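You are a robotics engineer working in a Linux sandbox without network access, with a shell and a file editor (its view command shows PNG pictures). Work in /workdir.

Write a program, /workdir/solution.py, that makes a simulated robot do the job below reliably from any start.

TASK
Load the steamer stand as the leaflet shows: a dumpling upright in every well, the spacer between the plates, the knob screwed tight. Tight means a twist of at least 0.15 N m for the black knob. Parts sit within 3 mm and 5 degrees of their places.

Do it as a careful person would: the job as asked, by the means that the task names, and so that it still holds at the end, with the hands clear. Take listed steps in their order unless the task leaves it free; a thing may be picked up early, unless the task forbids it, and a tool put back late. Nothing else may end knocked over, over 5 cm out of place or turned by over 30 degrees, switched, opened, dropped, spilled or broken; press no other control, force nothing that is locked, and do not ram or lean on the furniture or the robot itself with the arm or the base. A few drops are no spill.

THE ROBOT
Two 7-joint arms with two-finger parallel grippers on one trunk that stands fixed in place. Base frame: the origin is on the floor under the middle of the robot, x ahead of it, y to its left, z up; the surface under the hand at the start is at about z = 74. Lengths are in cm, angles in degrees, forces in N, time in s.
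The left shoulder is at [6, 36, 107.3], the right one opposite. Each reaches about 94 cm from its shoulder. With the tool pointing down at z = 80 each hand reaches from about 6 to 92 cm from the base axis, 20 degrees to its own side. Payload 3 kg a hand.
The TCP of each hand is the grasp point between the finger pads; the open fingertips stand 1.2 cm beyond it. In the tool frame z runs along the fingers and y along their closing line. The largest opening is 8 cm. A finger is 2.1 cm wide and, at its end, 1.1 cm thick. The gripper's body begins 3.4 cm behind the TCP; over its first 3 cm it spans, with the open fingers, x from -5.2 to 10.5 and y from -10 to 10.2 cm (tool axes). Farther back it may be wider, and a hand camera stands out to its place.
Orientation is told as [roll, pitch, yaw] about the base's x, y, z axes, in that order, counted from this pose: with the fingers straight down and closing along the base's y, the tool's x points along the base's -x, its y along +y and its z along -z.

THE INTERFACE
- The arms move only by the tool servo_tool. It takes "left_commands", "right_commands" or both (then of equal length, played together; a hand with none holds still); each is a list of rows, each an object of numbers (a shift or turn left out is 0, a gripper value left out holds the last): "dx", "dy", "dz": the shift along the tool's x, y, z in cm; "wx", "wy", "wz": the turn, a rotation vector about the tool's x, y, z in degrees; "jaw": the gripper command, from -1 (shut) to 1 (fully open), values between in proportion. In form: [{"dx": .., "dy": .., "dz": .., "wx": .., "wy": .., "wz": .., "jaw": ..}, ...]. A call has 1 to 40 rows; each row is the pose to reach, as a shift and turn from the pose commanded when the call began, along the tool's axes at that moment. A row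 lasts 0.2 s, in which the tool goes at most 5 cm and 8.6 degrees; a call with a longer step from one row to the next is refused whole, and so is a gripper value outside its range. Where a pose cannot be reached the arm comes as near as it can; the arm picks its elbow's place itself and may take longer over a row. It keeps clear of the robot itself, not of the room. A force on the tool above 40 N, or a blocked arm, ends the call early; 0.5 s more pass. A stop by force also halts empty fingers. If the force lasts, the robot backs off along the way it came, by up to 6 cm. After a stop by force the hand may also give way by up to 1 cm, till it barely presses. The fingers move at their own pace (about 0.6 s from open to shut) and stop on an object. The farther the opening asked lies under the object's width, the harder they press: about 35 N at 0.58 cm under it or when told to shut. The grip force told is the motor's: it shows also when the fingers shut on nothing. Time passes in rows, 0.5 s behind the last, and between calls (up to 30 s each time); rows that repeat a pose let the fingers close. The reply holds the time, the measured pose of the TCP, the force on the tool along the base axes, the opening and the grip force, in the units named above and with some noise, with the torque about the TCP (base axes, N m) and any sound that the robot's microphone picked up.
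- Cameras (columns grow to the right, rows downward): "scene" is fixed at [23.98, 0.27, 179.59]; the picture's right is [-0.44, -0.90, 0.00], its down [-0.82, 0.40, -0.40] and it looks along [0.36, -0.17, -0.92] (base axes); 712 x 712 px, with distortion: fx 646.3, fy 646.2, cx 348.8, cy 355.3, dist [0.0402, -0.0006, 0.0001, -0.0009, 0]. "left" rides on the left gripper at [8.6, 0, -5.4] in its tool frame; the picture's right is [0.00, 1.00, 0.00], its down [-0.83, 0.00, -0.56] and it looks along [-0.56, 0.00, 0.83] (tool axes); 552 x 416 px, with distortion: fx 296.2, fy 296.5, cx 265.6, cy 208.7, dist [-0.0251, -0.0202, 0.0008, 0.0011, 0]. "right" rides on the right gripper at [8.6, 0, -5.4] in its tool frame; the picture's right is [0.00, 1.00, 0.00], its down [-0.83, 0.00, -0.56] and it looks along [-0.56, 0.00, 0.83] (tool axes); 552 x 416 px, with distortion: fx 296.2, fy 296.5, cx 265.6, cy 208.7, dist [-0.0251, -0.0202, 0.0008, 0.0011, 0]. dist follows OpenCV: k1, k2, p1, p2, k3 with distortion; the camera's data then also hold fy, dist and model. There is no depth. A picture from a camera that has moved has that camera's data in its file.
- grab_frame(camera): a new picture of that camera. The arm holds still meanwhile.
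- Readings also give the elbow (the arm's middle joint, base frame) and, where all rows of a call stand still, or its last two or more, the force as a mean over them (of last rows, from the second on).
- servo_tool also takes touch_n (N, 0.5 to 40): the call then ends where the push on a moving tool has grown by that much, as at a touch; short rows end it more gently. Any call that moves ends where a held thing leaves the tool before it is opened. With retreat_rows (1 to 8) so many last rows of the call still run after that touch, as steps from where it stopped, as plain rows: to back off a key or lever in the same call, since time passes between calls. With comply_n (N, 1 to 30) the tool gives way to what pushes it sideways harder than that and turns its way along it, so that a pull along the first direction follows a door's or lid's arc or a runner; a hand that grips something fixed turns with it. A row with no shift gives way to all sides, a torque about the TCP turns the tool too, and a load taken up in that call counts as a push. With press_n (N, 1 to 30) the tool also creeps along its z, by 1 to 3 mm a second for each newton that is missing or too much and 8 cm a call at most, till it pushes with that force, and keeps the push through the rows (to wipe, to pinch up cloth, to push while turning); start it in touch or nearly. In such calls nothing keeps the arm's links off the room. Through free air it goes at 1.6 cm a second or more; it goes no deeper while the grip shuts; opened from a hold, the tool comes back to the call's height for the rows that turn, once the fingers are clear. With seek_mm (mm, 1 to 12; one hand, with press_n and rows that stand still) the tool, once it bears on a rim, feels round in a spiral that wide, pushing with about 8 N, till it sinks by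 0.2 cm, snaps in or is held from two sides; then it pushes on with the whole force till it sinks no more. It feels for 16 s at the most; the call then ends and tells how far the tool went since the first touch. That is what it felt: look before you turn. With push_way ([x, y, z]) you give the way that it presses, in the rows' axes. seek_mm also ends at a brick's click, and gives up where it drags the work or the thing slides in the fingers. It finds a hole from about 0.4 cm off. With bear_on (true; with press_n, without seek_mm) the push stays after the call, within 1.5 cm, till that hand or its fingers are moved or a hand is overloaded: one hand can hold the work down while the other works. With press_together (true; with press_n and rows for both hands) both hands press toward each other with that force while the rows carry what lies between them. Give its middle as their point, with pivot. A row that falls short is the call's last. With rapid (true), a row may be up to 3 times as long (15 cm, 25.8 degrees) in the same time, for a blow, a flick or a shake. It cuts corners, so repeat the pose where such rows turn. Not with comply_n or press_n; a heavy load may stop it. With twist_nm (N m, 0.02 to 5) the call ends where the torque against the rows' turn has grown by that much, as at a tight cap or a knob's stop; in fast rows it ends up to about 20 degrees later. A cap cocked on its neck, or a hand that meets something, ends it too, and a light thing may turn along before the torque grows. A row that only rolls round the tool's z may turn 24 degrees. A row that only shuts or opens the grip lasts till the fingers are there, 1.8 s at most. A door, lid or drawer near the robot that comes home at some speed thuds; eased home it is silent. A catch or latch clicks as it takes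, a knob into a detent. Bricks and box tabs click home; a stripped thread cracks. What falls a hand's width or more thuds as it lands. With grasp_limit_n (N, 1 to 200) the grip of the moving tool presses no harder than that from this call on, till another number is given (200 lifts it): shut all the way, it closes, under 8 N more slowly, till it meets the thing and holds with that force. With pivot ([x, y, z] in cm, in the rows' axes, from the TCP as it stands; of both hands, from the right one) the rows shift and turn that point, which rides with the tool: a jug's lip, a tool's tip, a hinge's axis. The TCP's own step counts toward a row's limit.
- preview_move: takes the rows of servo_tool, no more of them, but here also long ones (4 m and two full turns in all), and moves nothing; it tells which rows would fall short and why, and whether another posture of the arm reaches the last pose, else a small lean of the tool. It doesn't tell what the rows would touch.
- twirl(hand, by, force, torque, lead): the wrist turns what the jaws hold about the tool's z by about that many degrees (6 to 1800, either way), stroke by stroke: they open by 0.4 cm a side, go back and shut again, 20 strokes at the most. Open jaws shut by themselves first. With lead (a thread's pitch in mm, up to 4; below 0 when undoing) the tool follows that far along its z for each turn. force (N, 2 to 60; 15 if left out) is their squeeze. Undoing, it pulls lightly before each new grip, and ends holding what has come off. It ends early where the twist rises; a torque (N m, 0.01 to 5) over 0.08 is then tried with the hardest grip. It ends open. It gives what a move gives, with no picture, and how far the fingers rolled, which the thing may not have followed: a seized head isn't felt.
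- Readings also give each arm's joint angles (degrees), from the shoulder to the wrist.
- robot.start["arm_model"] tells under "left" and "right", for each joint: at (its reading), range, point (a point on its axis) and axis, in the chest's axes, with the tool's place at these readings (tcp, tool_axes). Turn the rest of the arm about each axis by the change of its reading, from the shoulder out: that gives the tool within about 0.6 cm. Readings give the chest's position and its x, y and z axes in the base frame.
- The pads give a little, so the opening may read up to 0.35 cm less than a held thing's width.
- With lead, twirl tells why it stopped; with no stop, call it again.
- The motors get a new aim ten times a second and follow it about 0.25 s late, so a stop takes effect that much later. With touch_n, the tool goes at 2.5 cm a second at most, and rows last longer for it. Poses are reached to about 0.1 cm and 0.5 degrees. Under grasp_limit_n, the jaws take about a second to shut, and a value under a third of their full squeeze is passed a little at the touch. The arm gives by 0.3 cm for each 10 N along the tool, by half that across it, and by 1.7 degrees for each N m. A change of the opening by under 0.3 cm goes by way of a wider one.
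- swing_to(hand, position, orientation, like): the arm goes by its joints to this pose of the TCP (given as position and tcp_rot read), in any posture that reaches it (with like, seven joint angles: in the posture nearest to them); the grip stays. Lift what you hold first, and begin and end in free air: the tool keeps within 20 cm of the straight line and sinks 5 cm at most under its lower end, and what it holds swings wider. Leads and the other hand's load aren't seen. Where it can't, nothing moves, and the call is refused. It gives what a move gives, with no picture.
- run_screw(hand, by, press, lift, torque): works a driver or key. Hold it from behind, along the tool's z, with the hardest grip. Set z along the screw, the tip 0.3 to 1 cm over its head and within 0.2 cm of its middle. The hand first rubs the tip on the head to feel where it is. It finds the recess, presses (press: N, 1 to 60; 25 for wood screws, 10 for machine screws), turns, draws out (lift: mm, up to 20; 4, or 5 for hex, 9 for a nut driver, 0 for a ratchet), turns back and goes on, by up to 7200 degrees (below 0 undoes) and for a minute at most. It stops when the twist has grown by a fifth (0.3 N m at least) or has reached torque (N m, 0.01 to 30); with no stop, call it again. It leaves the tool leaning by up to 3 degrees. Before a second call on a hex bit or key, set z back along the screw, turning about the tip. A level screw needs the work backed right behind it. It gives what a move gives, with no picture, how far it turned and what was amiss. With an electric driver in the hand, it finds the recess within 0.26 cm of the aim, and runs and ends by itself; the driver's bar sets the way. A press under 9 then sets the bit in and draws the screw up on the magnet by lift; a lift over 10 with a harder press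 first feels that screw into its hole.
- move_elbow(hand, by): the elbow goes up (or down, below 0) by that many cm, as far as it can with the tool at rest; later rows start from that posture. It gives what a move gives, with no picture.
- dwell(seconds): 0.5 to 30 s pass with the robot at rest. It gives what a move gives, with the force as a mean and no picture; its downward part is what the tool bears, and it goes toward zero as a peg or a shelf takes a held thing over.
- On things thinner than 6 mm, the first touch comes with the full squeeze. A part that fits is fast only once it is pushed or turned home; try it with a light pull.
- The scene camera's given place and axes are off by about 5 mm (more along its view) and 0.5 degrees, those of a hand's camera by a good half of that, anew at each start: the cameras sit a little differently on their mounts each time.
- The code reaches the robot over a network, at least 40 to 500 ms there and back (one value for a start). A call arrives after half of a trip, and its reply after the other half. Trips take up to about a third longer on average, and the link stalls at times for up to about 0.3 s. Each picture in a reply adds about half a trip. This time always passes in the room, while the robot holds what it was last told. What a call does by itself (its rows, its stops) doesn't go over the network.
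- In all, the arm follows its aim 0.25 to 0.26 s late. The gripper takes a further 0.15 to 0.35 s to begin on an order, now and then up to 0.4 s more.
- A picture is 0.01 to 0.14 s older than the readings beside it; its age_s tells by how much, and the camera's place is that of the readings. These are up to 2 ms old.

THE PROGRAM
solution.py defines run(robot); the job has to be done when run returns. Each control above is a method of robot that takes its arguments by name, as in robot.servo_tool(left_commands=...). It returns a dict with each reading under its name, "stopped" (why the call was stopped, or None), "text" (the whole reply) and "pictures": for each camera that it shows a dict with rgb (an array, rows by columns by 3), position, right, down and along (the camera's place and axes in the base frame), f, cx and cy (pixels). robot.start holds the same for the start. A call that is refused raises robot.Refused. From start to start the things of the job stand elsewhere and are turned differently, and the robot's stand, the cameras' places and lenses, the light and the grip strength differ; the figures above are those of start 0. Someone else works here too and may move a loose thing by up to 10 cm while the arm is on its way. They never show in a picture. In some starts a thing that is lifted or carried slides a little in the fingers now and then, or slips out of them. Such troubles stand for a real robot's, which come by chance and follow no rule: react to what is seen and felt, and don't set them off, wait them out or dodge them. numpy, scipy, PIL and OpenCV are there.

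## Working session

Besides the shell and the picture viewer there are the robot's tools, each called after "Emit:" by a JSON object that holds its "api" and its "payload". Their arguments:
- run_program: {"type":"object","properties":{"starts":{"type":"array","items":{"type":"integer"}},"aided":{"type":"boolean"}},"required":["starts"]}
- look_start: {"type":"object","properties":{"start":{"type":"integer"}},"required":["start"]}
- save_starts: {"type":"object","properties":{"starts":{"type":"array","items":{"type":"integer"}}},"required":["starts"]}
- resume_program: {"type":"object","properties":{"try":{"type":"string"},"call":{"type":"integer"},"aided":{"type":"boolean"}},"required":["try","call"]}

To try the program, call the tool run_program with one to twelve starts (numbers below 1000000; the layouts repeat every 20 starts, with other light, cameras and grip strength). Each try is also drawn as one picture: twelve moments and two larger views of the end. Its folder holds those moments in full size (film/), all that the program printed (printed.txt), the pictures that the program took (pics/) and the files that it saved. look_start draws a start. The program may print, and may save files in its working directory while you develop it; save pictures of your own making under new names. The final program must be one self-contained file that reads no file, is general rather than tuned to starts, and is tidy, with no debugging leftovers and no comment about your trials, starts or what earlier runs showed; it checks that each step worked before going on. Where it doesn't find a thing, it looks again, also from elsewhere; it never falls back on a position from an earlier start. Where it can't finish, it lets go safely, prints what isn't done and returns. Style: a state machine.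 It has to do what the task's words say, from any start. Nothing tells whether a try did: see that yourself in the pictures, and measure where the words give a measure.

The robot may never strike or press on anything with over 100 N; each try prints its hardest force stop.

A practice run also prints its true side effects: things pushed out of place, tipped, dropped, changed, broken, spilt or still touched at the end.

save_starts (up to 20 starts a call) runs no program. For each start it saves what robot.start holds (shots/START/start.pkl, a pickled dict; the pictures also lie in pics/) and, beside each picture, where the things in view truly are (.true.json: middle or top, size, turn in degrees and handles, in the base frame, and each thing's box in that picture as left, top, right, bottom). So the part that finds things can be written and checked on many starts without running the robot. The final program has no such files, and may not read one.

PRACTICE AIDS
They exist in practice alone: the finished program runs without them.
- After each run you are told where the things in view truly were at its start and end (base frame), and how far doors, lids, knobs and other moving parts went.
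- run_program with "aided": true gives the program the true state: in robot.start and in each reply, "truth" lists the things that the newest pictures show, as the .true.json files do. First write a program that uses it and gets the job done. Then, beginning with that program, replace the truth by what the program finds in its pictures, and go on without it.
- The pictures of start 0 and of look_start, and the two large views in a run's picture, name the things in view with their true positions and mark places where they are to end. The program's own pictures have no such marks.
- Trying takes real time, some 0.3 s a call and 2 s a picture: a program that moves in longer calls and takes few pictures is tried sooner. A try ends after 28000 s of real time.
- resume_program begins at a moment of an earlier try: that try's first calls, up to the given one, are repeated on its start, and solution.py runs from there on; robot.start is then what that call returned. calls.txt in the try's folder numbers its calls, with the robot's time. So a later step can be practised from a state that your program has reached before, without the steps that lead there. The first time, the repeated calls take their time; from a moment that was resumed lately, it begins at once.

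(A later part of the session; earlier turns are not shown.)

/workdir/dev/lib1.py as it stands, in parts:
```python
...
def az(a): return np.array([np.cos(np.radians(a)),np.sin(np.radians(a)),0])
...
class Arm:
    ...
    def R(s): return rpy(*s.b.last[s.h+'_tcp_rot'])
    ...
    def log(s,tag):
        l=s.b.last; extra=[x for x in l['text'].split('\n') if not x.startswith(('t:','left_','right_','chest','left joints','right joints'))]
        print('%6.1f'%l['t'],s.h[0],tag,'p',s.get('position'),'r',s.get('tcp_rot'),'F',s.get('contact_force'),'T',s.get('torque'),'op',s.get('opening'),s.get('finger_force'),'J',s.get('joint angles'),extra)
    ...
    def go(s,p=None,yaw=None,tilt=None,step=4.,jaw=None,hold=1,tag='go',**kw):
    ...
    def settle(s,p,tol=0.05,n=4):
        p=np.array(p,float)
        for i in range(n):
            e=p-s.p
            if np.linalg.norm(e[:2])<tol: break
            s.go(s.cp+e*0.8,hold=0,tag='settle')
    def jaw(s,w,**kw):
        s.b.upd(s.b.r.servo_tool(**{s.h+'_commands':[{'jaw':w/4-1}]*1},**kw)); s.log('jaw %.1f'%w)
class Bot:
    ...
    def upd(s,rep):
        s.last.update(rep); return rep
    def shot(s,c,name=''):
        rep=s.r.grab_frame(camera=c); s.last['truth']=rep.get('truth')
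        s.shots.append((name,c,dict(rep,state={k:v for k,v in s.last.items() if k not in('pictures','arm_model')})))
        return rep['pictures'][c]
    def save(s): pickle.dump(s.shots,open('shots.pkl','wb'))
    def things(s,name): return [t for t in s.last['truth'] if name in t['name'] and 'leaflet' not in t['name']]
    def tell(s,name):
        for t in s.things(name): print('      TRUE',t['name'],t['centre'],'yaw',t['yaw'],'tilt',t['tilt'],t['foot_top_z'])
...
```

```bash
cd /workdir; grep PROBE runs/007_start3/printed.txt
```

```text
PROBE 4.6 0 0 tip in tool [ 4.56  0.01 -7.23] depth 7.24 True [56.0, -3.0, 81.4] 0
PROBE 4.27 1.7 0 tip in tool [ 4.31  1.67 -5.92] depth 5.93 True [56.0, -3.0, 81.4] 0
PROBE 4.27 -1.7 0 tip in tool [ 4.4  -1.7  -7.35] depth 7.35 True [56.0, -3.0, 81.4] 0
PROBE 4.43 1.25 0 tip in tool [ 4.45  1.18 -6.53] depth 6.54 True [55.9, -3.1, 81.4] 0
PROBE 4.43 -1.25 0 tip in tool [ 4.5  -1.3  -7.89] depth 7.90 True [55.9, -3.1, 81.4] 0
PROBE 4.0 2.3 0 tip in tool [ 3.99  2.26 -5.13] depth 5.14 True [55.9, -3.1, 81.4] 0
PROBE 4.0 -2.3 0 tip in tool [ 4.07 -2.18 -6.18] depth 6.19 True [55.9, -3.1, 81.4] 0
PROBE 3.75 1.7 0 tip in tool [ 3.85  1.64 -5.31] depth 5.32 True [55.9, -3.1, 81.4] 0
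PROBE 3.75 -1.7 0 tip in tool [ 3.86 -1.73 -6.45] depth 6.46 True [55.8, -3.1, 81.4] 0
PROBE 4.8 1.7 0 tip in tool [ 4.84  1.61 -6.69] depth 6.71 True [55.8, -3.1, 81.4] 0
PROBE 4.8 -1.7 0 tip in tool [ 4.84 -1.65 -8.37] depth 8.37 True [55.8, -3.1, 81.4] 0
PROBE 5.5 1.7 0 tip in tool [ 5.56  1.73 -8.32] depth 8.33 True [55.8, -3.1, 81.4] 0
PROBE 7 1.7 0 tip in tool [ 6.99  1.73 -9.2 ] depth 9.20 False [55.8, -3.1, 81.4] 0
PROBE 7 -1.7 0 tip in tool [ 6.93 -1.74 -9.2 ] depth 9.20 False [55.8, -3.1, 81.4] 0
PROBE 7 2.3 0 tip in tool [ 6.99  2.4  -9.25] depth 9.25 False [55.8, -3.1, 81.4] 0
PROBE -4.27 1.7 0 tip in tool [-4.24  1.66 -4.48] depth 4.49 True [55.8, -3.1, 81.4] 0
PROBE -4.27 -1.7 0 tip in tool [-4.22 -1.71 -4.47] depth 4.48 True [55.8, -3.1, 81.4] 0
PROBE -4.0 2.4 0 tip in tool [-4.04  2.35 -4.88] depth 4.89 True [55.8, -3.1, 81.4] 0
PROBE -4 -2.4 0 tip in tool [-4.03 -2.37 -5.9 ] depth 5.90 True [55.8, -3.1, 81.4] 0
PROBE -4 3.2 0 tip in tool [-3.95  3.18 -4.28] depth 4.29 True [55.9, -3.0, 81.4] 0
PROBE -5.3 0 0 tip in tool [-5.38 -0.02 -4.46] depth 4.48 True [55.9, -3.0, 81.4] 0
PROBE -5.8 0 0 tip in tool [-5.96 -0.06 -9.29] depth 9.29 False [55.9, -3.0, 81.4] 0
PROBE 4.27 1.7 10 tip in tool [ 5.82  1.61 -8.35] depth 9.24 False [55.9, -3.0, 81.4] 0
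PROBE 4.27 -1.7 10 tip in tool [ 5.89 -1.7  -8.49] depth 9.39 False [55.9, -3.0, 81.4] 0
PROBE 4 2.3 15 tip in tool [ 6.25  2.36 -7.98] depth 9.33 False [55.9, -3.0, 81.4] 0
PROBE 4 -2.3 15 tip in tool [ 6.27 -2.36 -7.94] depth 9.29 False [55.9, -3.0, 81.4] 0
PROBE 3.5 3 20 tip in tool [ 6.49  3.02 -7.58] depth 9.36 False [55.9, -3.0, 81.4] 0
PROBE 3.5 -3 20 tip in tool [ 6.53 -2.98 -7.49] depth 9.27 False [55.9, -3.0, 81.4] 0
PROBE -4.6 0 -15 tip in tool [-6.85 -0.01 -7.84] depth 9.35 False [55.9, -3.0, 81.4] 0
PROBE -4.6 0 -20 tip in tool [-7.48 -0.03 -7.24] depth 9.34 False [55.9, -3.0, 81.4] 0
```

```bash
cd /workdir; cat dev/lib1.py > solution.py; cat >> solution.py <<'E'
def run(robot):
    b=Bot(robot); L,R=b.L,b.Rr
    try: job(b,L,R)
    finally: b.save()
def job(b,L,R):
    robot=b.r
    up=np.array([0,0,1.]); flat=np.array([1,1,0.])
    def near(name,p):
        return min((np.array(t['centre'])*flat for t in b.things(name)),key=lambda c:np.linalg.norm(c-p))
    S=np.array([56,-3,0.])
    R.go([50,-28,95],yaw=60,tilt=-15)
    P=np.array([53,24,0.]); yaw=70; T=52
    off=0.2*az(yaw)
    L.go(P+off+up*95,yaw,T); L.go(P+off+up*84,jaw=0)
    rep=robot.preview_move(left_commands=[{'dz':5},{'dz':5,'dx':30},{'dz':5,'dx':-60},{'wz':-170}]); print({k:v for k,v in rep.items() if k!='truth'})
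    L.go(P+off+up*79.5); L.settle(P+off+up*79.5); L.go(L.cp-up*1.4,step=0.5,touch_n=4)
    L.jaw(0); g=L.p-P
    L.go(L.cp+up*14,step=2)
    L.go(S+g+up*13.3,step=3); L.settle(S+g+up*13.3)
    L.go(L.cp-up*2,step=0.2,touch_n=4,hold=0)
    L.go(L.cp-up*9.5,step=0.5,touch_n=5,hold=0)
    L.jaw(3.5); L.go(L.cp-L.cR[:,2]*6,step=2); L.go(L.cp+up*12); L.go([55,30,100],0,0); b.shot('scene'); b.tell('steamer')
    def dumpling(D,wa,zb,yaw,T,h):
        R.go(D+up*92,0,T,jaw=0.5); R.go(D+up*82); b.shot('right','d above'); D=near('dumpling',D); R.go(D+up*82); R.go(D+up*(75+h),step=1.5); R.settle(D+up*(75+h),0.07); b.shot('right','d pre')
        R.jaw(0,grasp_limit_n=6); g=R.p-D; g[2]-=75; b.shot('right','d grip')
        R.go(R.cp+up*15,step=2.5); W=S+4.6*az(wa)
        R.go(W+up*92,yaw,step=3); b.shot('right','d over')
        pl=max((t for t in b.things('plate') if abs(t['centre'][1]-S[1])<3),key=lambda t:t['centre'][2])
        W=np.array(pl['centre'])*flat+4.6*az(wa+(pl['yaw']+90+30)%60-30)
        z=zb+g[2]
        R.go(W+up*(z+0.8),step=2,touch_n=4); R.settle(W+up*(z+0.8)); b.shot('right','d low')
        R.go(R.cp-up*1.3,step=0.15,touch_n=1.2,hold=0); print('   expected z',z,'W',W)
        R.jaw(4.5); R.go(R.cp*flat+up*92,step=2); b.shot('right','d done')
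        for t in b.things('dumpling')+b.things('steamer'):
            if np.linalg.norm(np.array(t['centre'])*flat-S)<8: print('      TRUE',t['name'],t['centre'],'yaw',t['yaw'],'tilt',t['tilt'])
    ds=[np.array([x,y,0.]) for x in (50,60) for y in (-19,-28.5,-38)]
    dumpling(ds[0],0,77.5,-30,15,2.6); dumpling(ds[1],120,77.5,90,15,2.5); dumpling(ds[2],240,77.5,210,15,2.7)
    C=np.array([72,-19,0.]); S=near('stand',S)
    R.go(C+up*92,0,0,jaw=0); R.go(C+up*81); b.shot('right','s above'); R.go(C+up*77.2,step=1.5); R.settle(C+up*77.2)
    R.jaw(0,grasp_limit_n=20); g=R.p-C; b.shot('right','s grip')
    R.go(R.cp+up*14,step=2.5); R.go(S+g+up*13.3,step=3); R.settle(S+g+up*13.3); b.shot('right','s over')
    R.go(R.cp-up*2,step=0.2,touch_n=4,hold=0); b.shot('right','s in')
    R.go(R.cp*[1,1,0]+up*84.7,step=0.5,touch_n=4,hold=0); R.jaw(3); R.go(R.cp*[1,1,0]+up*93); b.shot('right','s done'); b.tell('spacer'); b.tell('steamer')
    R.go([50,-28,95],yaw=60,tilt=-15); S=near('stand',S)
    P=np.array([69.5,14,0.])
    L.go(P+up*95,0,0,jaw=0); L.go(P+up*82); b.shot('left','p2 above'); L.go(P+up*77.9,step=1.5); L.settle(P+up*77.9)
    L.jaw(0); g=L.p-P; b.shot('left','p2 grip'); L.go(L.cp+up*14,step=2)
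    L.go(S+up*(g[2]+13.5),60,step=3); L.settle(S+up*(g[2]+13.3)); b.shot('left','p2 over'); b.shot('right','p2 over')
    L.go(L.cp-up*2,step=0.2,touch_n=4,hold=0); b.shot('left','p2 in')
    L.go(L.cp-up*4,step=0.4,touch_n=5,hold=0); b.shot('left','p2 down'); L.jaw(3.5); L.go(L.cp+up*10); L.go([55,30,100],0,0); b.shot('scene'); b.tell('steamer'); b.tell('spacer')
    dumpling(ds[3],60,83.3,60,0,2.3); dumpling(ds[4],180,83.3,0,0,2.4); dumpling(ds[5],300,83.3,-60,0,2.5)
    R.go([50,-28,95],yaw=60,tilt=-15); S=near('stand',S)
    K=np.array([72,32,0.])
    L.go(K+up*95,0,0,jaw=0.3); L.go(K+up*82); b.shot('left','k above'); L.go(K+up*77.3,step=1.5); L.settle(K+up*77.3)
    L.jaw(0); g=L.p-K; b.shot('left','k grip'); L.go(L.cp+up*14,step=2)
    L.go(S+g+up*13.4,step=3); L.settle(S+g+up*13.3); b.shot('left','k over'); b.shot('right','k over')
    L.go(L.cp-up*2,step=0.15,touch_n=4,hold=0); b.shot('right','k on'); b.tell('knob'); b.tell('steamer')
E
```

```text
(no output)
```

Emit:
{"api": "run_program", "payload": {"starts": [3], "aided": true}}

```text
start 3: the program ran to its end; ended at 364 s after 205 calls; force stops 3, the hardest at 44 N; side effects: stand knob is still touched; picture: runs/008_start3/film.png
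truly, at the start (base frame, cm): steamer stand middle [56.0, -3.0, 81.4], turned -90.0 degrees; steamer plate middle [69.5, 14.0, 76.8], turned -90.0 degrees; rice dumpling middle [50.0, -19.0, 76.9], turned -90.0 degrees; rice dumpling middle [50.0, -28.5, 76.9], turned -53.0 degrees; rice dumpling middle [50.0, -38.0, 76.9], turned -16.0 degrees; steamer plate middle [53.0, 24.0, 76.8], turned -90.0 degrees; rice dumpling middle [60.0, -19.0, 76.9], turned -90.0 degrees; rice dumpling middle [60.0, -28.5, 76.9], turned -53.0 degrees; rice dumpling middle [60.0, -38.0, 76.9], turned -16.0 degrees; brass spacer middle [72.0, -19.0, 76.1], turned -90.0 degrees; black knob middle [72.0, 32.0, 76.4], turned -90.0 degrees; brown board middle [61.0, -3.0, 74.5], turned -90.0 degrees
truly, at the end (base frame, cm): steamer stand middle [55.8, -2.9, 81.4], turned -89.0 degrees; steamer plate middle [55.8, -2.9, 84.8], turned -28.0 degrees; rice dumpling middle [60.5, -2.8, 79.5], turned -121.0 degrees; rice dumpling middle [53.6, 1.1, 79.5], turned 38.0 degrees; rice dumpling middle [53.6, -6.9, 79.5], turned -165.0 degrees; steamer plate middle [55.9, -2.9, 79.0], turned -89.0 degrees; rice dumpling middle [58.1, 1.2, 85.3], turned -19.0 degrees; rice dumpling middle [51.3, -2.8, 85.3], turned -51.0 degrees; rice dumpling middle [58.1, -6.6, 85.3], turned -80.0 degrees; brass spacer middle [55.9, -2.9, 81.9], turned -89.0 degrees; black knob middle [55.8, -2.9, 88.8], turned -90.0 degrees; brown board middle [61.0, -3.0, 74.5], turned -90.0 degrees; steamer stand leaflet middle [92.3, -23.2, 87.3], turned -97.0 degrees
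, 0.1, 0.2] F [0.0, 0.4, -0.1] T [0.02, -0.04, 0.02] op 5.27 0.1 J [-1.7, 26.5, 5.9, 100.2, -3.2, 53.5, 5.6] ['stops so far: 3, the hardest at 44 N']
 343.8 l go [72. 32. 82.] p [71.89, 32.07, 82.04] r [0.0, 0.1, 0.2] F [0.5, -0.1, -0.6] T [-0.01, 0.02, 0.01] op 5.27 0.0 J [-0.9, 38.8, 4.7, 101.3, -4.5, 40.2, 6.4] ['stops so far: 3, the hardest at 44 N']
 346.3 l go [72.  32.  77.3] p [71.79, 32.07, 77.36] r [0.0, 0.0, 0.2] F [0.1, 0.5, -0.5] T [-0.01, 0.0, 0.0] op 5.27 0.0 J [-0.5, 44.1, 4.2, 100.0, -4.9, 36.1, 6.6] ['stops so far: 3, the hardest at 44 N']
 347.4 l settle [72.17 31.94 77.25] p [72.03, 31.93, 77.29] r [0.0, 0.0, 0.2] F [0.2, -0.2, 0.6] T [-0.01, 0.01, 0.02] op 5.27 0.1 J [-0.4, 44.5, 4.2, 99.3, -4.9, 36.3, 6.7] ['stops so far: 3, the hardest at 44 N']
 348.7 l settle [72.14 32.   77.26] p [72.0, 32.03, 77.31] r [0.0, 0.0, 0.2] F [0.0, 0.1, 0.2] T [0.05, 0.02, -0.01] op 5.27 0.1 J [-0.5, 44.4, 4.2, 99.4, -4.9, 36.3, 6.6] ['stops so far: 3, the hardest at 44 N']
 350.5 l jaw 0.0 p [71.95, 32.09, 77.3] r [0.0, 0.0, 0.2] F [-0.1, 0.4, 0.4] T [0.0, 0.02, 0.02] op 3.1 29.0 J [-0.5, 44.4, 4.2, 99.5, -4.9, 36.3, 6.6] ['stops so far: 3, the hardest at 44 N']
 353.8 l go [72.14 32.   91.26] p [72.0, 32.03, 91.22] r [0.0, 0.0, 0.2] F [0.7, 0.1, 0.3] T [-0.02, 0.0, 0.01] op 3.1 29.4 J [-1.2, 29.8, 5.2, 100.9, -3.3, 49.5, 5.7] ['stops so far: 3, the hardest at 44 N']
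 357.7 l go [55.75 -2.91 90.7 ] p [55.69, -2.89, 90.62] r [0.0, 0.0, 0.2] F [0.1, 0.1, -0.2] T [-0.03, -0.05, -0.04] op 3.1 29.3 J [26.1, 26.1, 12.8, 108.7, -7.7, 46.0, 43.2] ['stops so far: 3, the hardest at 44 N']
 358.9 l settle [55.8  -2.93 90.68] p [55.77, -2.91, 90.62] r [0.0, 0.1, 0.2] F [-0.6, -0.4, 0.1] T [0.01, -0.02, 0.02] op 3.1 28.9 J [26.1, 26.3, 12.8, 108.4, -7.7, 46.1, 43.2] ['stops so far: 3, the hardest at 44 N']
 363.1 l go [55.8  -2.93 88.68] p [55.79, -2.9, 89.64] r [0.0, 0.1, 0.2] F [-1.5, 1.2, 0.2] T [-0.02, 0.03, -0.01] op 3.1 29.4 J [26.3, 27.2, 12.6, 108.6, -8.0, 45.1, 43.4] ['stops so far: 3, the hardest at 44 N', "stopped in row 9 (left hand): the force on the tool changed by as much as was asked; the commanded pose now lies on the row's line, as far along as the tool got"]
      TRUE black knob [55.8, -2.9, 88.8] yaw -90.0 tilt 0 [87.3, 90.2]
      TRUE steamer stand [55.8, -2.9, 81.4] yaw -89.0 tilt 0 [75.0, 87.8]
      TRUE steamer plate [55.8, -2.9, 84.8] yaw -28.0 tilt 0 [83.0, 86.6]
      TRUE steamer plate [55.9, -2.9, 79.0] yaw -89.0 tilt 0 [77.2, 80.8]
```

```bash
cd /workdir; cp solution.py dev/proto2.py; sed 's/the force on the tool changed.*got/TOUCH/; s/ T \[[^]]*\]//; s/ J \[[^]]*\]//; s/ F \[[^]]*\]//' runs/008_start3/printed.txt | grep -E "TRUE|TOUCH|jaw|expected|^\{" | cut -c1-600; tail -3 runs/008_start3/calls.txt
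```

```text
{'stopped': None, 'text': 'left hand would fall short: row 3, 4 (row 3: joint 2 at its end (1 is at the shoulder); short by 18.5 cm and 0.0 degrees; another posture of the arm reaches the last pose)', 'left hand would fall short': 'row 3, 4 (row 3: joint 2 at its end (1 is at the shoulder); short by 18.5 cm and 0.0 degrees; another posture of the arm reaches the last pose)', 'pictures': {}}
  13.6 l jaw 0.0 p [53.09, 24.13, 78.17] r [-0.1, 52.1, 69.9] op 1.92 28.8 []
  31.9 l go [56.13 -2.93 79.99] p [56.11, -2.87, 80.35] r [-0.1, 52.1, 69.9] op 1.92 28.6 ["stopped in row 19 (left hand): TOUCH"]
  33.5 l jaw 3.5 p [56.11, -2.87, 80.35] r [-0.1, 52.1, 69.9] op 3.54 0.0 []
      TRUE steamer stand [56.0, -3.0, 81.4] yaw -90.0 tilt 0 [75.0, 87.8]
      TRUE steamer plate [69.5, 14.0, 76.8] yaw -90.0 tilt 0 [75.0, 78.6]
      TRUE steamer plate [56.1, -3.0, 79.0] yaw -90.0 tilt 0 [77.2, 80.8]
  54.1 r jaw 0.0 p [55.92, -23.12, 77.53] r [-0.3, 15.1, 0.1] op 3.65 7.9 []
  68.9 r go [60.7  -3.   79.53] p [60.71, -3.01, 80.05] r [-0.2, 14.9, -29.8] op 3.65 7.2 ["stopped in row 6 (right hand): TOUCH"]
   expected z 80.03 W [60.7 -3.   0. ]
  70.5 r jaw 4.5 p [60.7, -3.01, 80.05] r [-0.2, 14.9, -29.8] op 4.46 0.0 []
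      TRUE rice dumpling [60.7, -3.0, 79.5] yaw -122.0 tilt 1
      TRUE steamer stand [56.0, -3.0, 81.4] yaw -90.0 tilt 0
      TRUE steamer plate [56.1, -3.0, 79.0] yaw -90.0 tilt 1
  85.7 r jaw 0.0 p [49.98, -28.48, 77.63] r [-0.4, 14.9, 0.1] op 3.64 7.3 []
 103.1 r go [53.76  1.03 79.58] p [53.85, 0.99, 80.06] r [-0.4, 15.2, 89.8] op 3.64 7.6 ["stopped in row 7 (right hand): TOUCH"]
   expected z 80.13 W [53.8         0.98371686  0.        ]
 104.7 r jaw 4.5 p [53.85, 0.99, 80.07] r [-0.4, 15.2, 89.8] op 4.55 0.0 []
      TRUE rice dumpling [60.7, -3.1, 79.5] yaw -123.0 tilt 0
      TRUE rice dumpling [53.9, 1.0, 79.5] yaw 37.0 tilt 0
      TRUE steamer stand [56.0, -3.0, 81.4] yaw -90.0 tilt 0
      TRUE steamer plate [56.0, -3.1, 79.0] yaw -90.0 tilt 0
 122.2 r jaw 0.0 p [49.98, -37.98, 77.73] r [-0.4, 15.0, 0.0] op 3.6 4.9 []
 142.5 r go [53.7  -7.08 79.73] p [53.74, -7.14, 80.27] r [0.2, 15.0, -149.8] op 3.6 5.0 ["stopped in row 8 (right hand): TOUCH"]
   expected z 80.23 W [53.7        -7.08371686  0.        ]
 143.8 r jaw 4.5 p [53.74, -7.14, 80.28] r [0.2, 15.0, -149.8] op 4.5 0.1 []
      TRUE rice dumpling [60.7, -3.0, 79.5] yaw -122.0 tilt 0
      TRUE rice dumpling [53.9, 1.0, 79.5] yaw 37.0 tilt 0
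      TRUE rice dumpling [53.7, -7.2, 79.5] yaw -166.0 tilt 0
      TRUE steamer stand [56.0, -3.0, 81.4] yaw -90.0 tilt 0
      TRUE steamer plate [56.0, -3.0, 79.0] yaw -90.0 tilt 0
 163.6 r jaw 0.0 p [72.0, -18.95, 77.23] r [-0.2, 0.0, 0.2] op 2.12 19.4 []
 177.7 r jaw 3.0 p [56.02, -2.93, 84.73] r [-0.2, 0.0, 0.2] op 3.05 0.0 []
      TRUE brass spacer [56.0, -3.0, 81.9] yaw -90.0 tilt 0 [80.8, 83.0]
      TRUE steamer stand [56.0, -3.0, 81.4] yaw -90.0 tilt 0 [75.0, 87.8]
      TRUE steamer plate [69.5, 14.0, 76.8] yaw -90.0 tilt 0 [75.0, 78.6]
      TRUE steamer plate [56.0, -3.0, 79.0] yaw -90.0 tilt 0 [77.2, 80.8]
 194.0 l jaw 0.0 p [69.5, 14.01, 77.81] r [0.0, 0.1, 0.0] op 1.94 28.8 []
 210.2 l go [56.1  -3.03 85.18] p [56.03, -3.08, 85.82] r [0.2, 0.1, 60.1] op 1.94 28.9 ["stopped in row 10 (left hand): TOUCH"]
 212.2 l jaw 3.5 p [56.03, -3.08, 85.82] r [0.2, 0.1, 60.1] op 3.57 0.0 []
      TRUE steamer stand [56.0, -3.0, 81.4] yaw -90.0 tilt 0 [75.0, 87.8]
      TRUE steamer plate [56.0, -3.1, 84.8] yaw -30.0 tilt 0 [83.0, 86.6]
      TRUE steamer plate [56.0, -3.0, 79.0] yaw -90.0 tilt 0 [77.2, 80.8]
      TRUE brass spacer [56.0, -3.0, 81.9] yaw -90.0 tilt 0 [80.8, 83.0]
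 234.8 r jaw 0.0 p [60.34, -18.92, 78.08] r [14.1, 0.1, 0.3] op 3.37 3.4 ['stops so far: 2, the hardest at 44 N']
 252.0 r go [57.86  1.39 81.39] p [58.59, 0.85, 86.66] r [4.8, -8.9, 60.2] op 3.15 0.1 ['stops so far: 2, the hardest at 44 N', "stopped in row 6 (right hand): TOUCH"]
   expected z 86.38 W [58.60381216  0.82147817  0.        ]
 253.5 r jaw 4.5 p [58.61, 0.86, 86.64] r [4.7, -9.0, 60.2] op 4.46 0.1 ['stops so far: 2, the hardest at 44 N']
      TRUE rice dumpling [53.7, 1.1, 79.5] yaw 38.0 tilt 0
      TRUE rice dumpling [53.6, -6.9, 79.5] yaw -165.0 tilt 0
      TRUE rice dumpling [58.5, 1.0, 85.1] yaw -23.0 tilt 2
      TRUE steamer stand [55.8, -3.0, 81.4] yaw -89.0 tilt 0
      TRUE steamer plate [55.8, -3.0, 84.8] yaw -34.0 tilt 2
      TRUE steamer plate [55.9, -3.0, 79.0] yaw -89.0 tilt 0
 273.2 r jaw 0.0 p [59.92, -28.59, 77.31] r [9.0, -0.4, 0.9] op 3.65 5.6 ['stops so far: 2, the hardest at 44 N']
 291.1 r go [50.5  -2.02 81.85] p [51.28, -2.53, 85.86] r [9.8, -0.3, 0.8] op 3.65 5.4 ['stops so far: 2, the hardest at 44 N', "stopped in row 6 (right hand): TOUCH"]
   expected z 85.61 W [51.31120537 -2.67912022  0.        ]
 292.6 r jaw 4.5 p [51.3, -2.52, 85.88] r [9.8, -0.4, 0.8] op 4.47 0.1 ['stops so far: 2, the hardest at 44 N']
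      TRUE rice dumpling [53.6, 1.1, 79.5] yaw 38.0 tilt 0
      TRUE rice dumpling [53.6, -6.9, 79.5] yaw -165.0 tilt 0
      TRUE rice dumpling [58.1, 1.2, 85.2] yaw -19.0 tilt 2
      TRUE rice dumpling [51.3, -2.8, 85.3] yaw -51.0 tilt 1
      TRUE steamer stand [55.8, -3.0, 81.4] yaw -89.0 tilt 0
      TRUE steamer plate [55.8, -3.0, 84.8] yaw -28.0 tilt 2
      TRUE steamer plate [55.9, -3.0, 79.0] yaw -89.0 tilt 0
 312.2 r jaw 0.0 p [60.02, -38.13, 77.52] r [9.8, -0.3, 0.8] op 3.61 6.9 ['stops so far: 3, the hardest at 44 N']
 330.4 r go [57.36 -6.17 80.68] p [58.21, -6.8, 86.02] r [5.1, 8.5, -58.9] op 3.61 6.4 ['stops so far: 3, the hardest at 44 N', "stopped in row 6 (right hand): TOUCH"]
   expected z 85.82 W [58.23762862 -6.90102124  0.        ]
 331.9 r jaw 4.5 p [58.21, -6.8, 86.03] r [5.1, 8.5, -58.9] op 4.55 0.0 ['stops so far: 3, the hardest at 44 N']
      TRUE rice dumpling [53.6, 1.1, 79.5] yaw 38.0 tilt 0
      TRUE rice dumpling [53.6, -6.9, 79.5] yaw -165.0 tilt 0
      TRUE rice dumpling [58.1, 1.2, 85.3] yaw -19.0 tilt 0
      TRUE rice dumpling [51.3, -2.9, 85.3] yaw -51.0 tilt 0
      TRUE rice dumpling [58.1, -6.7, 85.3] yaw -80.0 tilt 0
      TRUE steamer stand [55.8, -3.0, 81.4] yaw -89.0 tilt 0
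      TRUE steamer plate [55.8, -3.0, 84.8] yaw -28.0 tilt 0
      TRUE steamer plate [55.9, -3.0, 79.0] yaw -89.0 tilt 0
 350.5 l jaw 0.0 p [71.95, 32.09, 77.3] r [0.0, 0.0, 0.2] op 3.1 29.0 ['stops so far: 3, the hardest at 44 N']
 363.1 l go [55.8  -2.93 88.68] p [55.79, -2.9, 89.64] r [0.0, 0.1, 0.2] op 3.1 29.4 ['stops so far: 3, the hardest at 44 N', "stopped in row 9 (left hand): TOUCH"]
      TRUE black knob [55.8, -2.9, 88.8] yaw -90.0 tilt 0 [87.3, 90.2]
      TRUE steamer stand [55.8, -2.9, 81.4] yaw -89.0 tilt 0 [75.0, 87.8]
      TRUE steamer plate [55.8, -2.9, 84.8] yaw -28.0 tilt 0 [83.0, 86.6]
      TRUE steamer plate [55.9, -2.9, 79.0] yaw -89.0 tilt 0 [77.2, 80.8]
203 360.1 s grab_frame
204 363.1 s servo_tool
205 363.5 s grab_frame
```

```bash
cd /workdir; sed 's/ T \[[^]]*\]//' runs/008_start3/printed.txt | awk '$1>218 && $1<240 || $1>295 && $1<313' | grep -v TRUE| cut -c1-330
cat dev/lib1.py > solution.py; cat >> solution.py <<'E'
def run(robot):
    b=Bot(robot) if 'left_position' in robot.start else None
    if b is None:
        rep=robot.dwell(seconds=0.5); robot.start.update(rep); b=Bot(robot)
    L,R=b.L,b.Rr
    try: job(b,L,R)
    finally: b.save()
def job(b,L,R):
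    robot=b.r
    b.shot('right'); b.tell('knob'); b.tell('steamer')
    for i in range(8):
        rep=b.upd(robot.twirl(hand='left',by=360,force=15,torque=0.2,lead=1.25)); L.log('twirl')
        b.shot('right'); b.tell('knob'); b.tell('steamer')
E
```

```text
 220.6 r go [ 60. -19.  92.] p [59.92, -18.86, 91.99] r [-0.2, -0.2, -0.1] F [1.0, 0.3, 0.3] op 6.0 0.0 J [30.6, 15.1, -13.1, 123.4, 4.6, 41.9, 14.7] []
 222.3 r go [ 60. -19.  82.] p [59.96, -19.0, 82.11] r [-0.3, 0.0, -0.1] F [-0.2, 0.4, 0.8] op 6.0 0.1 J [28.3, 26.8, -10.3, 123.5, 8.6, 30.4, 11.8] []
 224.3 r go [ 60. -19.  82.] p [59.96, -18.99, 82.08] r [-0.3, 0.0, -0.1] F [0.2, 0.7, -0.5] op 6.0 0.1 J [28.3, 26.9, -10.3, 123.4, 8.6, 30.4, 11.8] []
 226.2 r go [ 60.  -19.   77.3] p [60.51, -18.55, 79.7] r [6.4, -0.1, 1.2] F [0.6, -0.2, 1.9] op 6.0 0.0 J [19.4, 30.1, -1.9, 122.5, 16.3, 26.4, 2.0] ['stops so far: 1, the hardest at 40 N', 'stopped in row 5 (right hand): the force on the tool passed its limit at 40 N (the readings are from after the stop); the commanded pose i
 227.4 r settle [ 59.59 -19.36  77.78] p [60.62, -18.79, 79.12] r [8.5, -0.1, 0.8] F [0.5, -0.4, 25.7] op 6.0 0.0 J [16.6, 31.0, 0.5, 122.3, 18.6, 25.4, -0.6] ['stops so far: 1, the hardest at 40 N']
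 228.7 r settle [ 59.1  -19.53  76.32] p [60.66, -18.62, 78.88] r [11.6, 0.2, 0.8] F [1.3, 0.3, 2.1] op 6.0 0.1 J [12.3, 31.4, 4.4, 122.3, 21.7, 25.0, -4.3] ['stops so far: 2, the hardest at 44 N', 'stopped in row 1 (right hand): the force on the tool passed its limit at 44 N (the readings are from after the stop); the commanded
 229.9 r settle [ 59.06 -19.66  76.52] p [60.51, -18.7, 78.55] r [12.2, 0.0, 0.4] F [1.5, 0.5, 18.3] op 6.0 0.2 J [11.6, 31.8, 5.2, 122.5, 22.5, 24.3, -4.8] ['stops so far: 2, the hardest at 44 N']
 231.0 r settle [ 58.66 -19.9   75.52] p [60.38, -18.87, 78.12] r [14.0, 0.2, 0.0] F [3.9, -0.7, 29.2] op 6.0 0.0 J [9.0, 32.3, 7.5, 122.6, 24.5, 23.7, -7.1] ['stops so far: 2, the hardest at 44 N']
 234.8 r jaw 0.0 p [60.34, -18.92, 78.08] r [14.1, 0.1, 0.3] F [1.7, -0.8, 29.0] op 3.37 3.4 J [8.7, 32.4, 7.8, 122.8, 24.6, 23.5, -7.7] ['stops so far: 2, the hardest at 44 N']
 237.9 r go [ 58.66 -19.9   90.52] p [59.61, -21.55, 91.27] r [9.8, -0.4, 0.7] F [-0.3, -0.2, 0.2] op 3.37 3.6 J [13.4, 13.4, 0.1, 127.5, 15.6, 37.7, 0.5] ['stops so far: 2, the hardest at 44 N']
 298.7 r go [ 60. -38.  92.] p [61.31, -39.45, 88.46] r [9.8, -0.3, 0.8] F [0.2, 0.2, -0.5] op 5.95 0.0 J [-3.1, 17.5, -2.2, 125.4, 16.8, 39.0, -19.3] ['stops so far: 2, the hardest at 44 N']
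 300.5 r go [ 60. -38.  82.] p [61.24, -37.73, 78.68] r [9.8, -0.3, 0.8] F [-0.2, 0.6, 0.2] op 5.95 0.0 J [-3.3, 29.9, 0.8, 124.3, 20.7, 27.6, -22.0] ['stops so far: 2, the hardest at 44 N']
 302.4 r go [ 60.  -38.1  82. ] p [61.31, -37.83, 78.68] r [9.8, -0.3, 0.8] F [0.2, 1.3, 0.4] op 5.95 0.0 J [-3.4, 30.0, 0.8, 124.2, 20.6, 27.6, -22.0] ['stops so far: 2, the hardest at 44 N']
 303.9 r go [ 60.  -38.1  77.5] p [61.29, -37.51, 76.87] r [9.6, -0.2, 0.7] F [-0.8, 0.8, 2.1] op 5.93 0.0 J [-3.3, 32.5, 1.2, 123.5, 21.0, 25.8, -22.2] ['stops so far: 3, the hardest at 44 N', 'stopped in row 3 (right hand): the force on the tool passed its limit at 40 N (the readings are from after the stop); the commanded pos
 305.1 r settle [ 58.97 -38.57  78.  ] p [60.26, -38.12, 77.21] r [9.8, -0.4, 0.8] F [-0.3, 0.7, -0.4] op 5.99 0.0 J [-4.4, 31.0, 1.6, 125.8, 21.6, 25.1, -23.5] ['stops so far: 3, the hardest at 44 N']
 306.2 r settle [ 58.76 -38.56  78.24] p [60.11, -38.11, 77.41] r [9.8, -0.3, 0.8] F [-0.3, -0.4, 0.0] op 5.99 0.1 J [-4.3, 30.5, 1.5, 126.1, 21.5, 25.3, -23.4] ['stops so far: 3, the hardest at 44 N']
 307.4 r settle [ 58.67 -38.55  78.31] p [60.02, -38.14, 77.53] r [9.8, -0.3, 0.8] F [-0.1, -0.2, 0.5] op 5.99 0.1 J [-4.3, 30.3, 1.5, 126.3, 21.5, 25.3, -23.5] ['stops so far: 3, the hardest at 44 N']
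 312.2 r jaw 0.0 p [60.02, -38.13, 77.52] r [9.8, -0.3, 0.8] F [1.0, -0.1, 0.4] op 3.61 6.9 J [-4.3, 30.3, 1.5, 126.3, 21.5, 25.3, -23.5] ['stops so far: 3, the hardest at 44 N']
```

Emit:
{"api": "resume_program", "payload": {"try": "runs/008_start3", "call": 204, "aided": true}}

```text
start 3: the program ran to its end; ended at 593 s after 17 calls; force stops 3, the hardest at 48 N; side effects: none; picture: runs/009_start3/film.png
truly, at the start (base frame, cm): steamer stand middle [56.0, -3.0, 81.4], turned -90.0 degrees; steamer plate middle [69.5, 14.0, 76.8], turned -90.0 degrees; rice dumpling middle [50.0, -19.0, 76.9], turned -90.0 degrees; rice dumpling middle [50.0, -28.5, 76.9], turned -53.0 degrees; rice dumpling middle [50.0, -38.0, 76.9], turned -16.0 degrees; steamer plate middle [53.0, 24.0, 76.8], turned -90.0 degrees; rice dumpling middle [60.0, -19.0, 76.9], turned -90.0 degrees; rice dumpling middle [60.0, -28.5, 76.9], turned -53.0 degrees; rice dumpling middle [60.0, -38.0, 76.9], turned -16.0 degrees; brass spacer middle [72.0, -19.0, 76.1], turned -90.0 degrees; black knob middle [72.0, 32.0, 76.4], turned -90.0 degrees; brown board middle [61.0, -3.0, 74.5], turned -90.0 degrees
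truly, at the end (base frame, cm): steamer stand middle [55.8, -2.7, 81.4], turned -149.0 degrees; steamer plate middle [55.9, -2.7, 84.8], turned -84.0 degrees; rice dumpling middle [58.5, -6.6, 79.5], turned 179.0 degrees; rice dumpling middle [58.1, 1.3, 79.5], turned -21.0 degrees; rice dumpling middle [51.3, -2.7, 79.5], turned 135.0 degrees; steamer plate middle [55.9, -2.7, 79.0], turned -148.0 degrees; rice dumpling middle [60.5, -2.4, 85.3], turned -79.0 degrees; rice dumpling middle [53.4, 1.0, 85.3], turned -102.0 degrees; rice dumpling middle [54.2, -6.6, 85.3], turned -143.0 degrees; brass spacer middle [55.9, -2.7, 81.9], turned -149.0 degrees; black knob middle [55.8, -2.7, 88.0], turned -74.0 degrees; brown board middle [61.0, -3.0, 74.5], turned -90.0 degrees; steamer stand leaflet middle [92.3, -23.2, 87.3], turned -97.0 degrees
ar: 3, the hardest at 48 N', 'fingers rolled: 360.0', 'strokes: 3']
      TRUE black knob [55.8, -2.7, 88.4] yaw -90.0 tilt 0 [86.9, 89.8]
      TRUE steamer stand [55.8, -2.7, 81.4] yaw -90.0 tilt 0 [75.0, 87.8]
      TRUE steamer plate [55.8, -2.7, 84.8] yaw -25.0 tilt 0 [83.0, 86.6]
      TRUE steamer plate [55.8, -2.7, 79.0] yaw -89.0 tilt 0 [77.2, 80.8]
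 496.9 l twirl p [55.75, -2.68, 89.35] r [-1.4, 0.3, 179.8] F [-0.1, 0.6, 0.1] T [0.0, -0.01, 0.01] op 4.81 0.1 J [3.9, 33.1, 37.5, 107.4, -27.8, 49.4, -124.4] ['stops so far: 3, the hardest at 48 N', 'fingers rolled: 360.0', 'strokes: 3']
      TRUE black knob [55.8, -2.7, 88.3] yaw -90.0 tilt 0 [86.8, 89.7]
      TRUE steamer stand [55.8, -2.7, 81.4] yaw -90.0 tilt 0 [75.0, 87.8]
      TRUE steamer plate [55.8, -2.6, 84.8] yaw -24.0 tilt 0 [83.0, 86.6]
      TRUE steamer plate [55.8, -2.7, 79.0] yaw -89.0 tilt 0 [77.2, 80.8]
 527.7 l twirl p [55.67, -2.66, 89.3] r [-1.7, 0.7, -179.9] F [0.2, -0.1, -0.4] T [-0.02, 0.04, 0.04] op 4.81 0.0 J [4.4, 32.8, 37.0, 107.7, -28.1, 49.1, -123.8] ['stops so far: 3, the hardest at 48 N', 'fingers rolled: 360.0', 'strokes: 3']
      TRUE black knob [55.8, -2.6, 88.1] yaw -91.0 tilt 0 [86.7, 89.6]
      TRUE steamer stand [55.8, -2.6, 81.4] yaw -92.0 tilt 0 [75.0, 87.8]
      TRUE steamer plate [55.8, -2.6, 84.8] yaw -26.0 tilt 0 [83.0, 86.6]
      TRUE steamer plate [55.8, -2.6, 79.0] yaw -91.0 tilt 0 [77.2, 80.8]
 559.3 l twirl p [55.71, -2.69, 89.27] r [-1.8, 0.8, 179.8] F [-0.6, 0.0, 0.2] T [0.01, 0.0, -0.03] op 4.82 0.0 J [4.6, 32.9, 36.8, 107.6, -28.1, 49.1, -124.0] ['stops so far: 3, the hardest at 48 N', 'fingers rolled: 360.0', 'strokes: 3']
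      TRUE black knob [55.9, -2.6, 88.0] yaw -91.0 tilt 0 [86.6, 89.5]
      TRUE steamer stand [55.9, -2.6, 81.4] yaw -169.0 tilt 0 [75.0, 87.8]
      TRUE steamer plate [56.0, -2.6, 84.8] yaw -104.0 tilt 0 [83.0, 86.6]
      TRUE steamer plate [56.0, -2.7, 79.0] yaw -169.0 tilt 0 [77.2, 80.8]
 591.8 l twirl p [55.65, -2.65, 89.26] r [-2.1, 0.7, 179.3] F [0.8, -0.1, 0.4] T [-0.01, 0.0, 0.04] op 4.83 0.0 J [4.8, 32.8, 36.7, 107.6, -28.2, 49.4, -124.3] ['stops so far: 3, the hardest at 48 N', 'fingers rolled: 360.0', 'strokes: 3']
      TRUE black knob [55.8, -2.7, 88.0] yaw -74.0 tilt 0 [86.6, 89.5]
      TRUE steamer stand [55.8, -2.7, 81.4] yaw -149.0 tilt 0 [75.0, 87.8]
      TRUE steamer plate [55.9, -2.7, 84.8] yaw -84.0 tilt 0 [83.0, 86.6]
      TRUE steamer plate [55.9, -2.7, 79.0] yaw -148.0 tilt 0 [77.2, 80.8]
```

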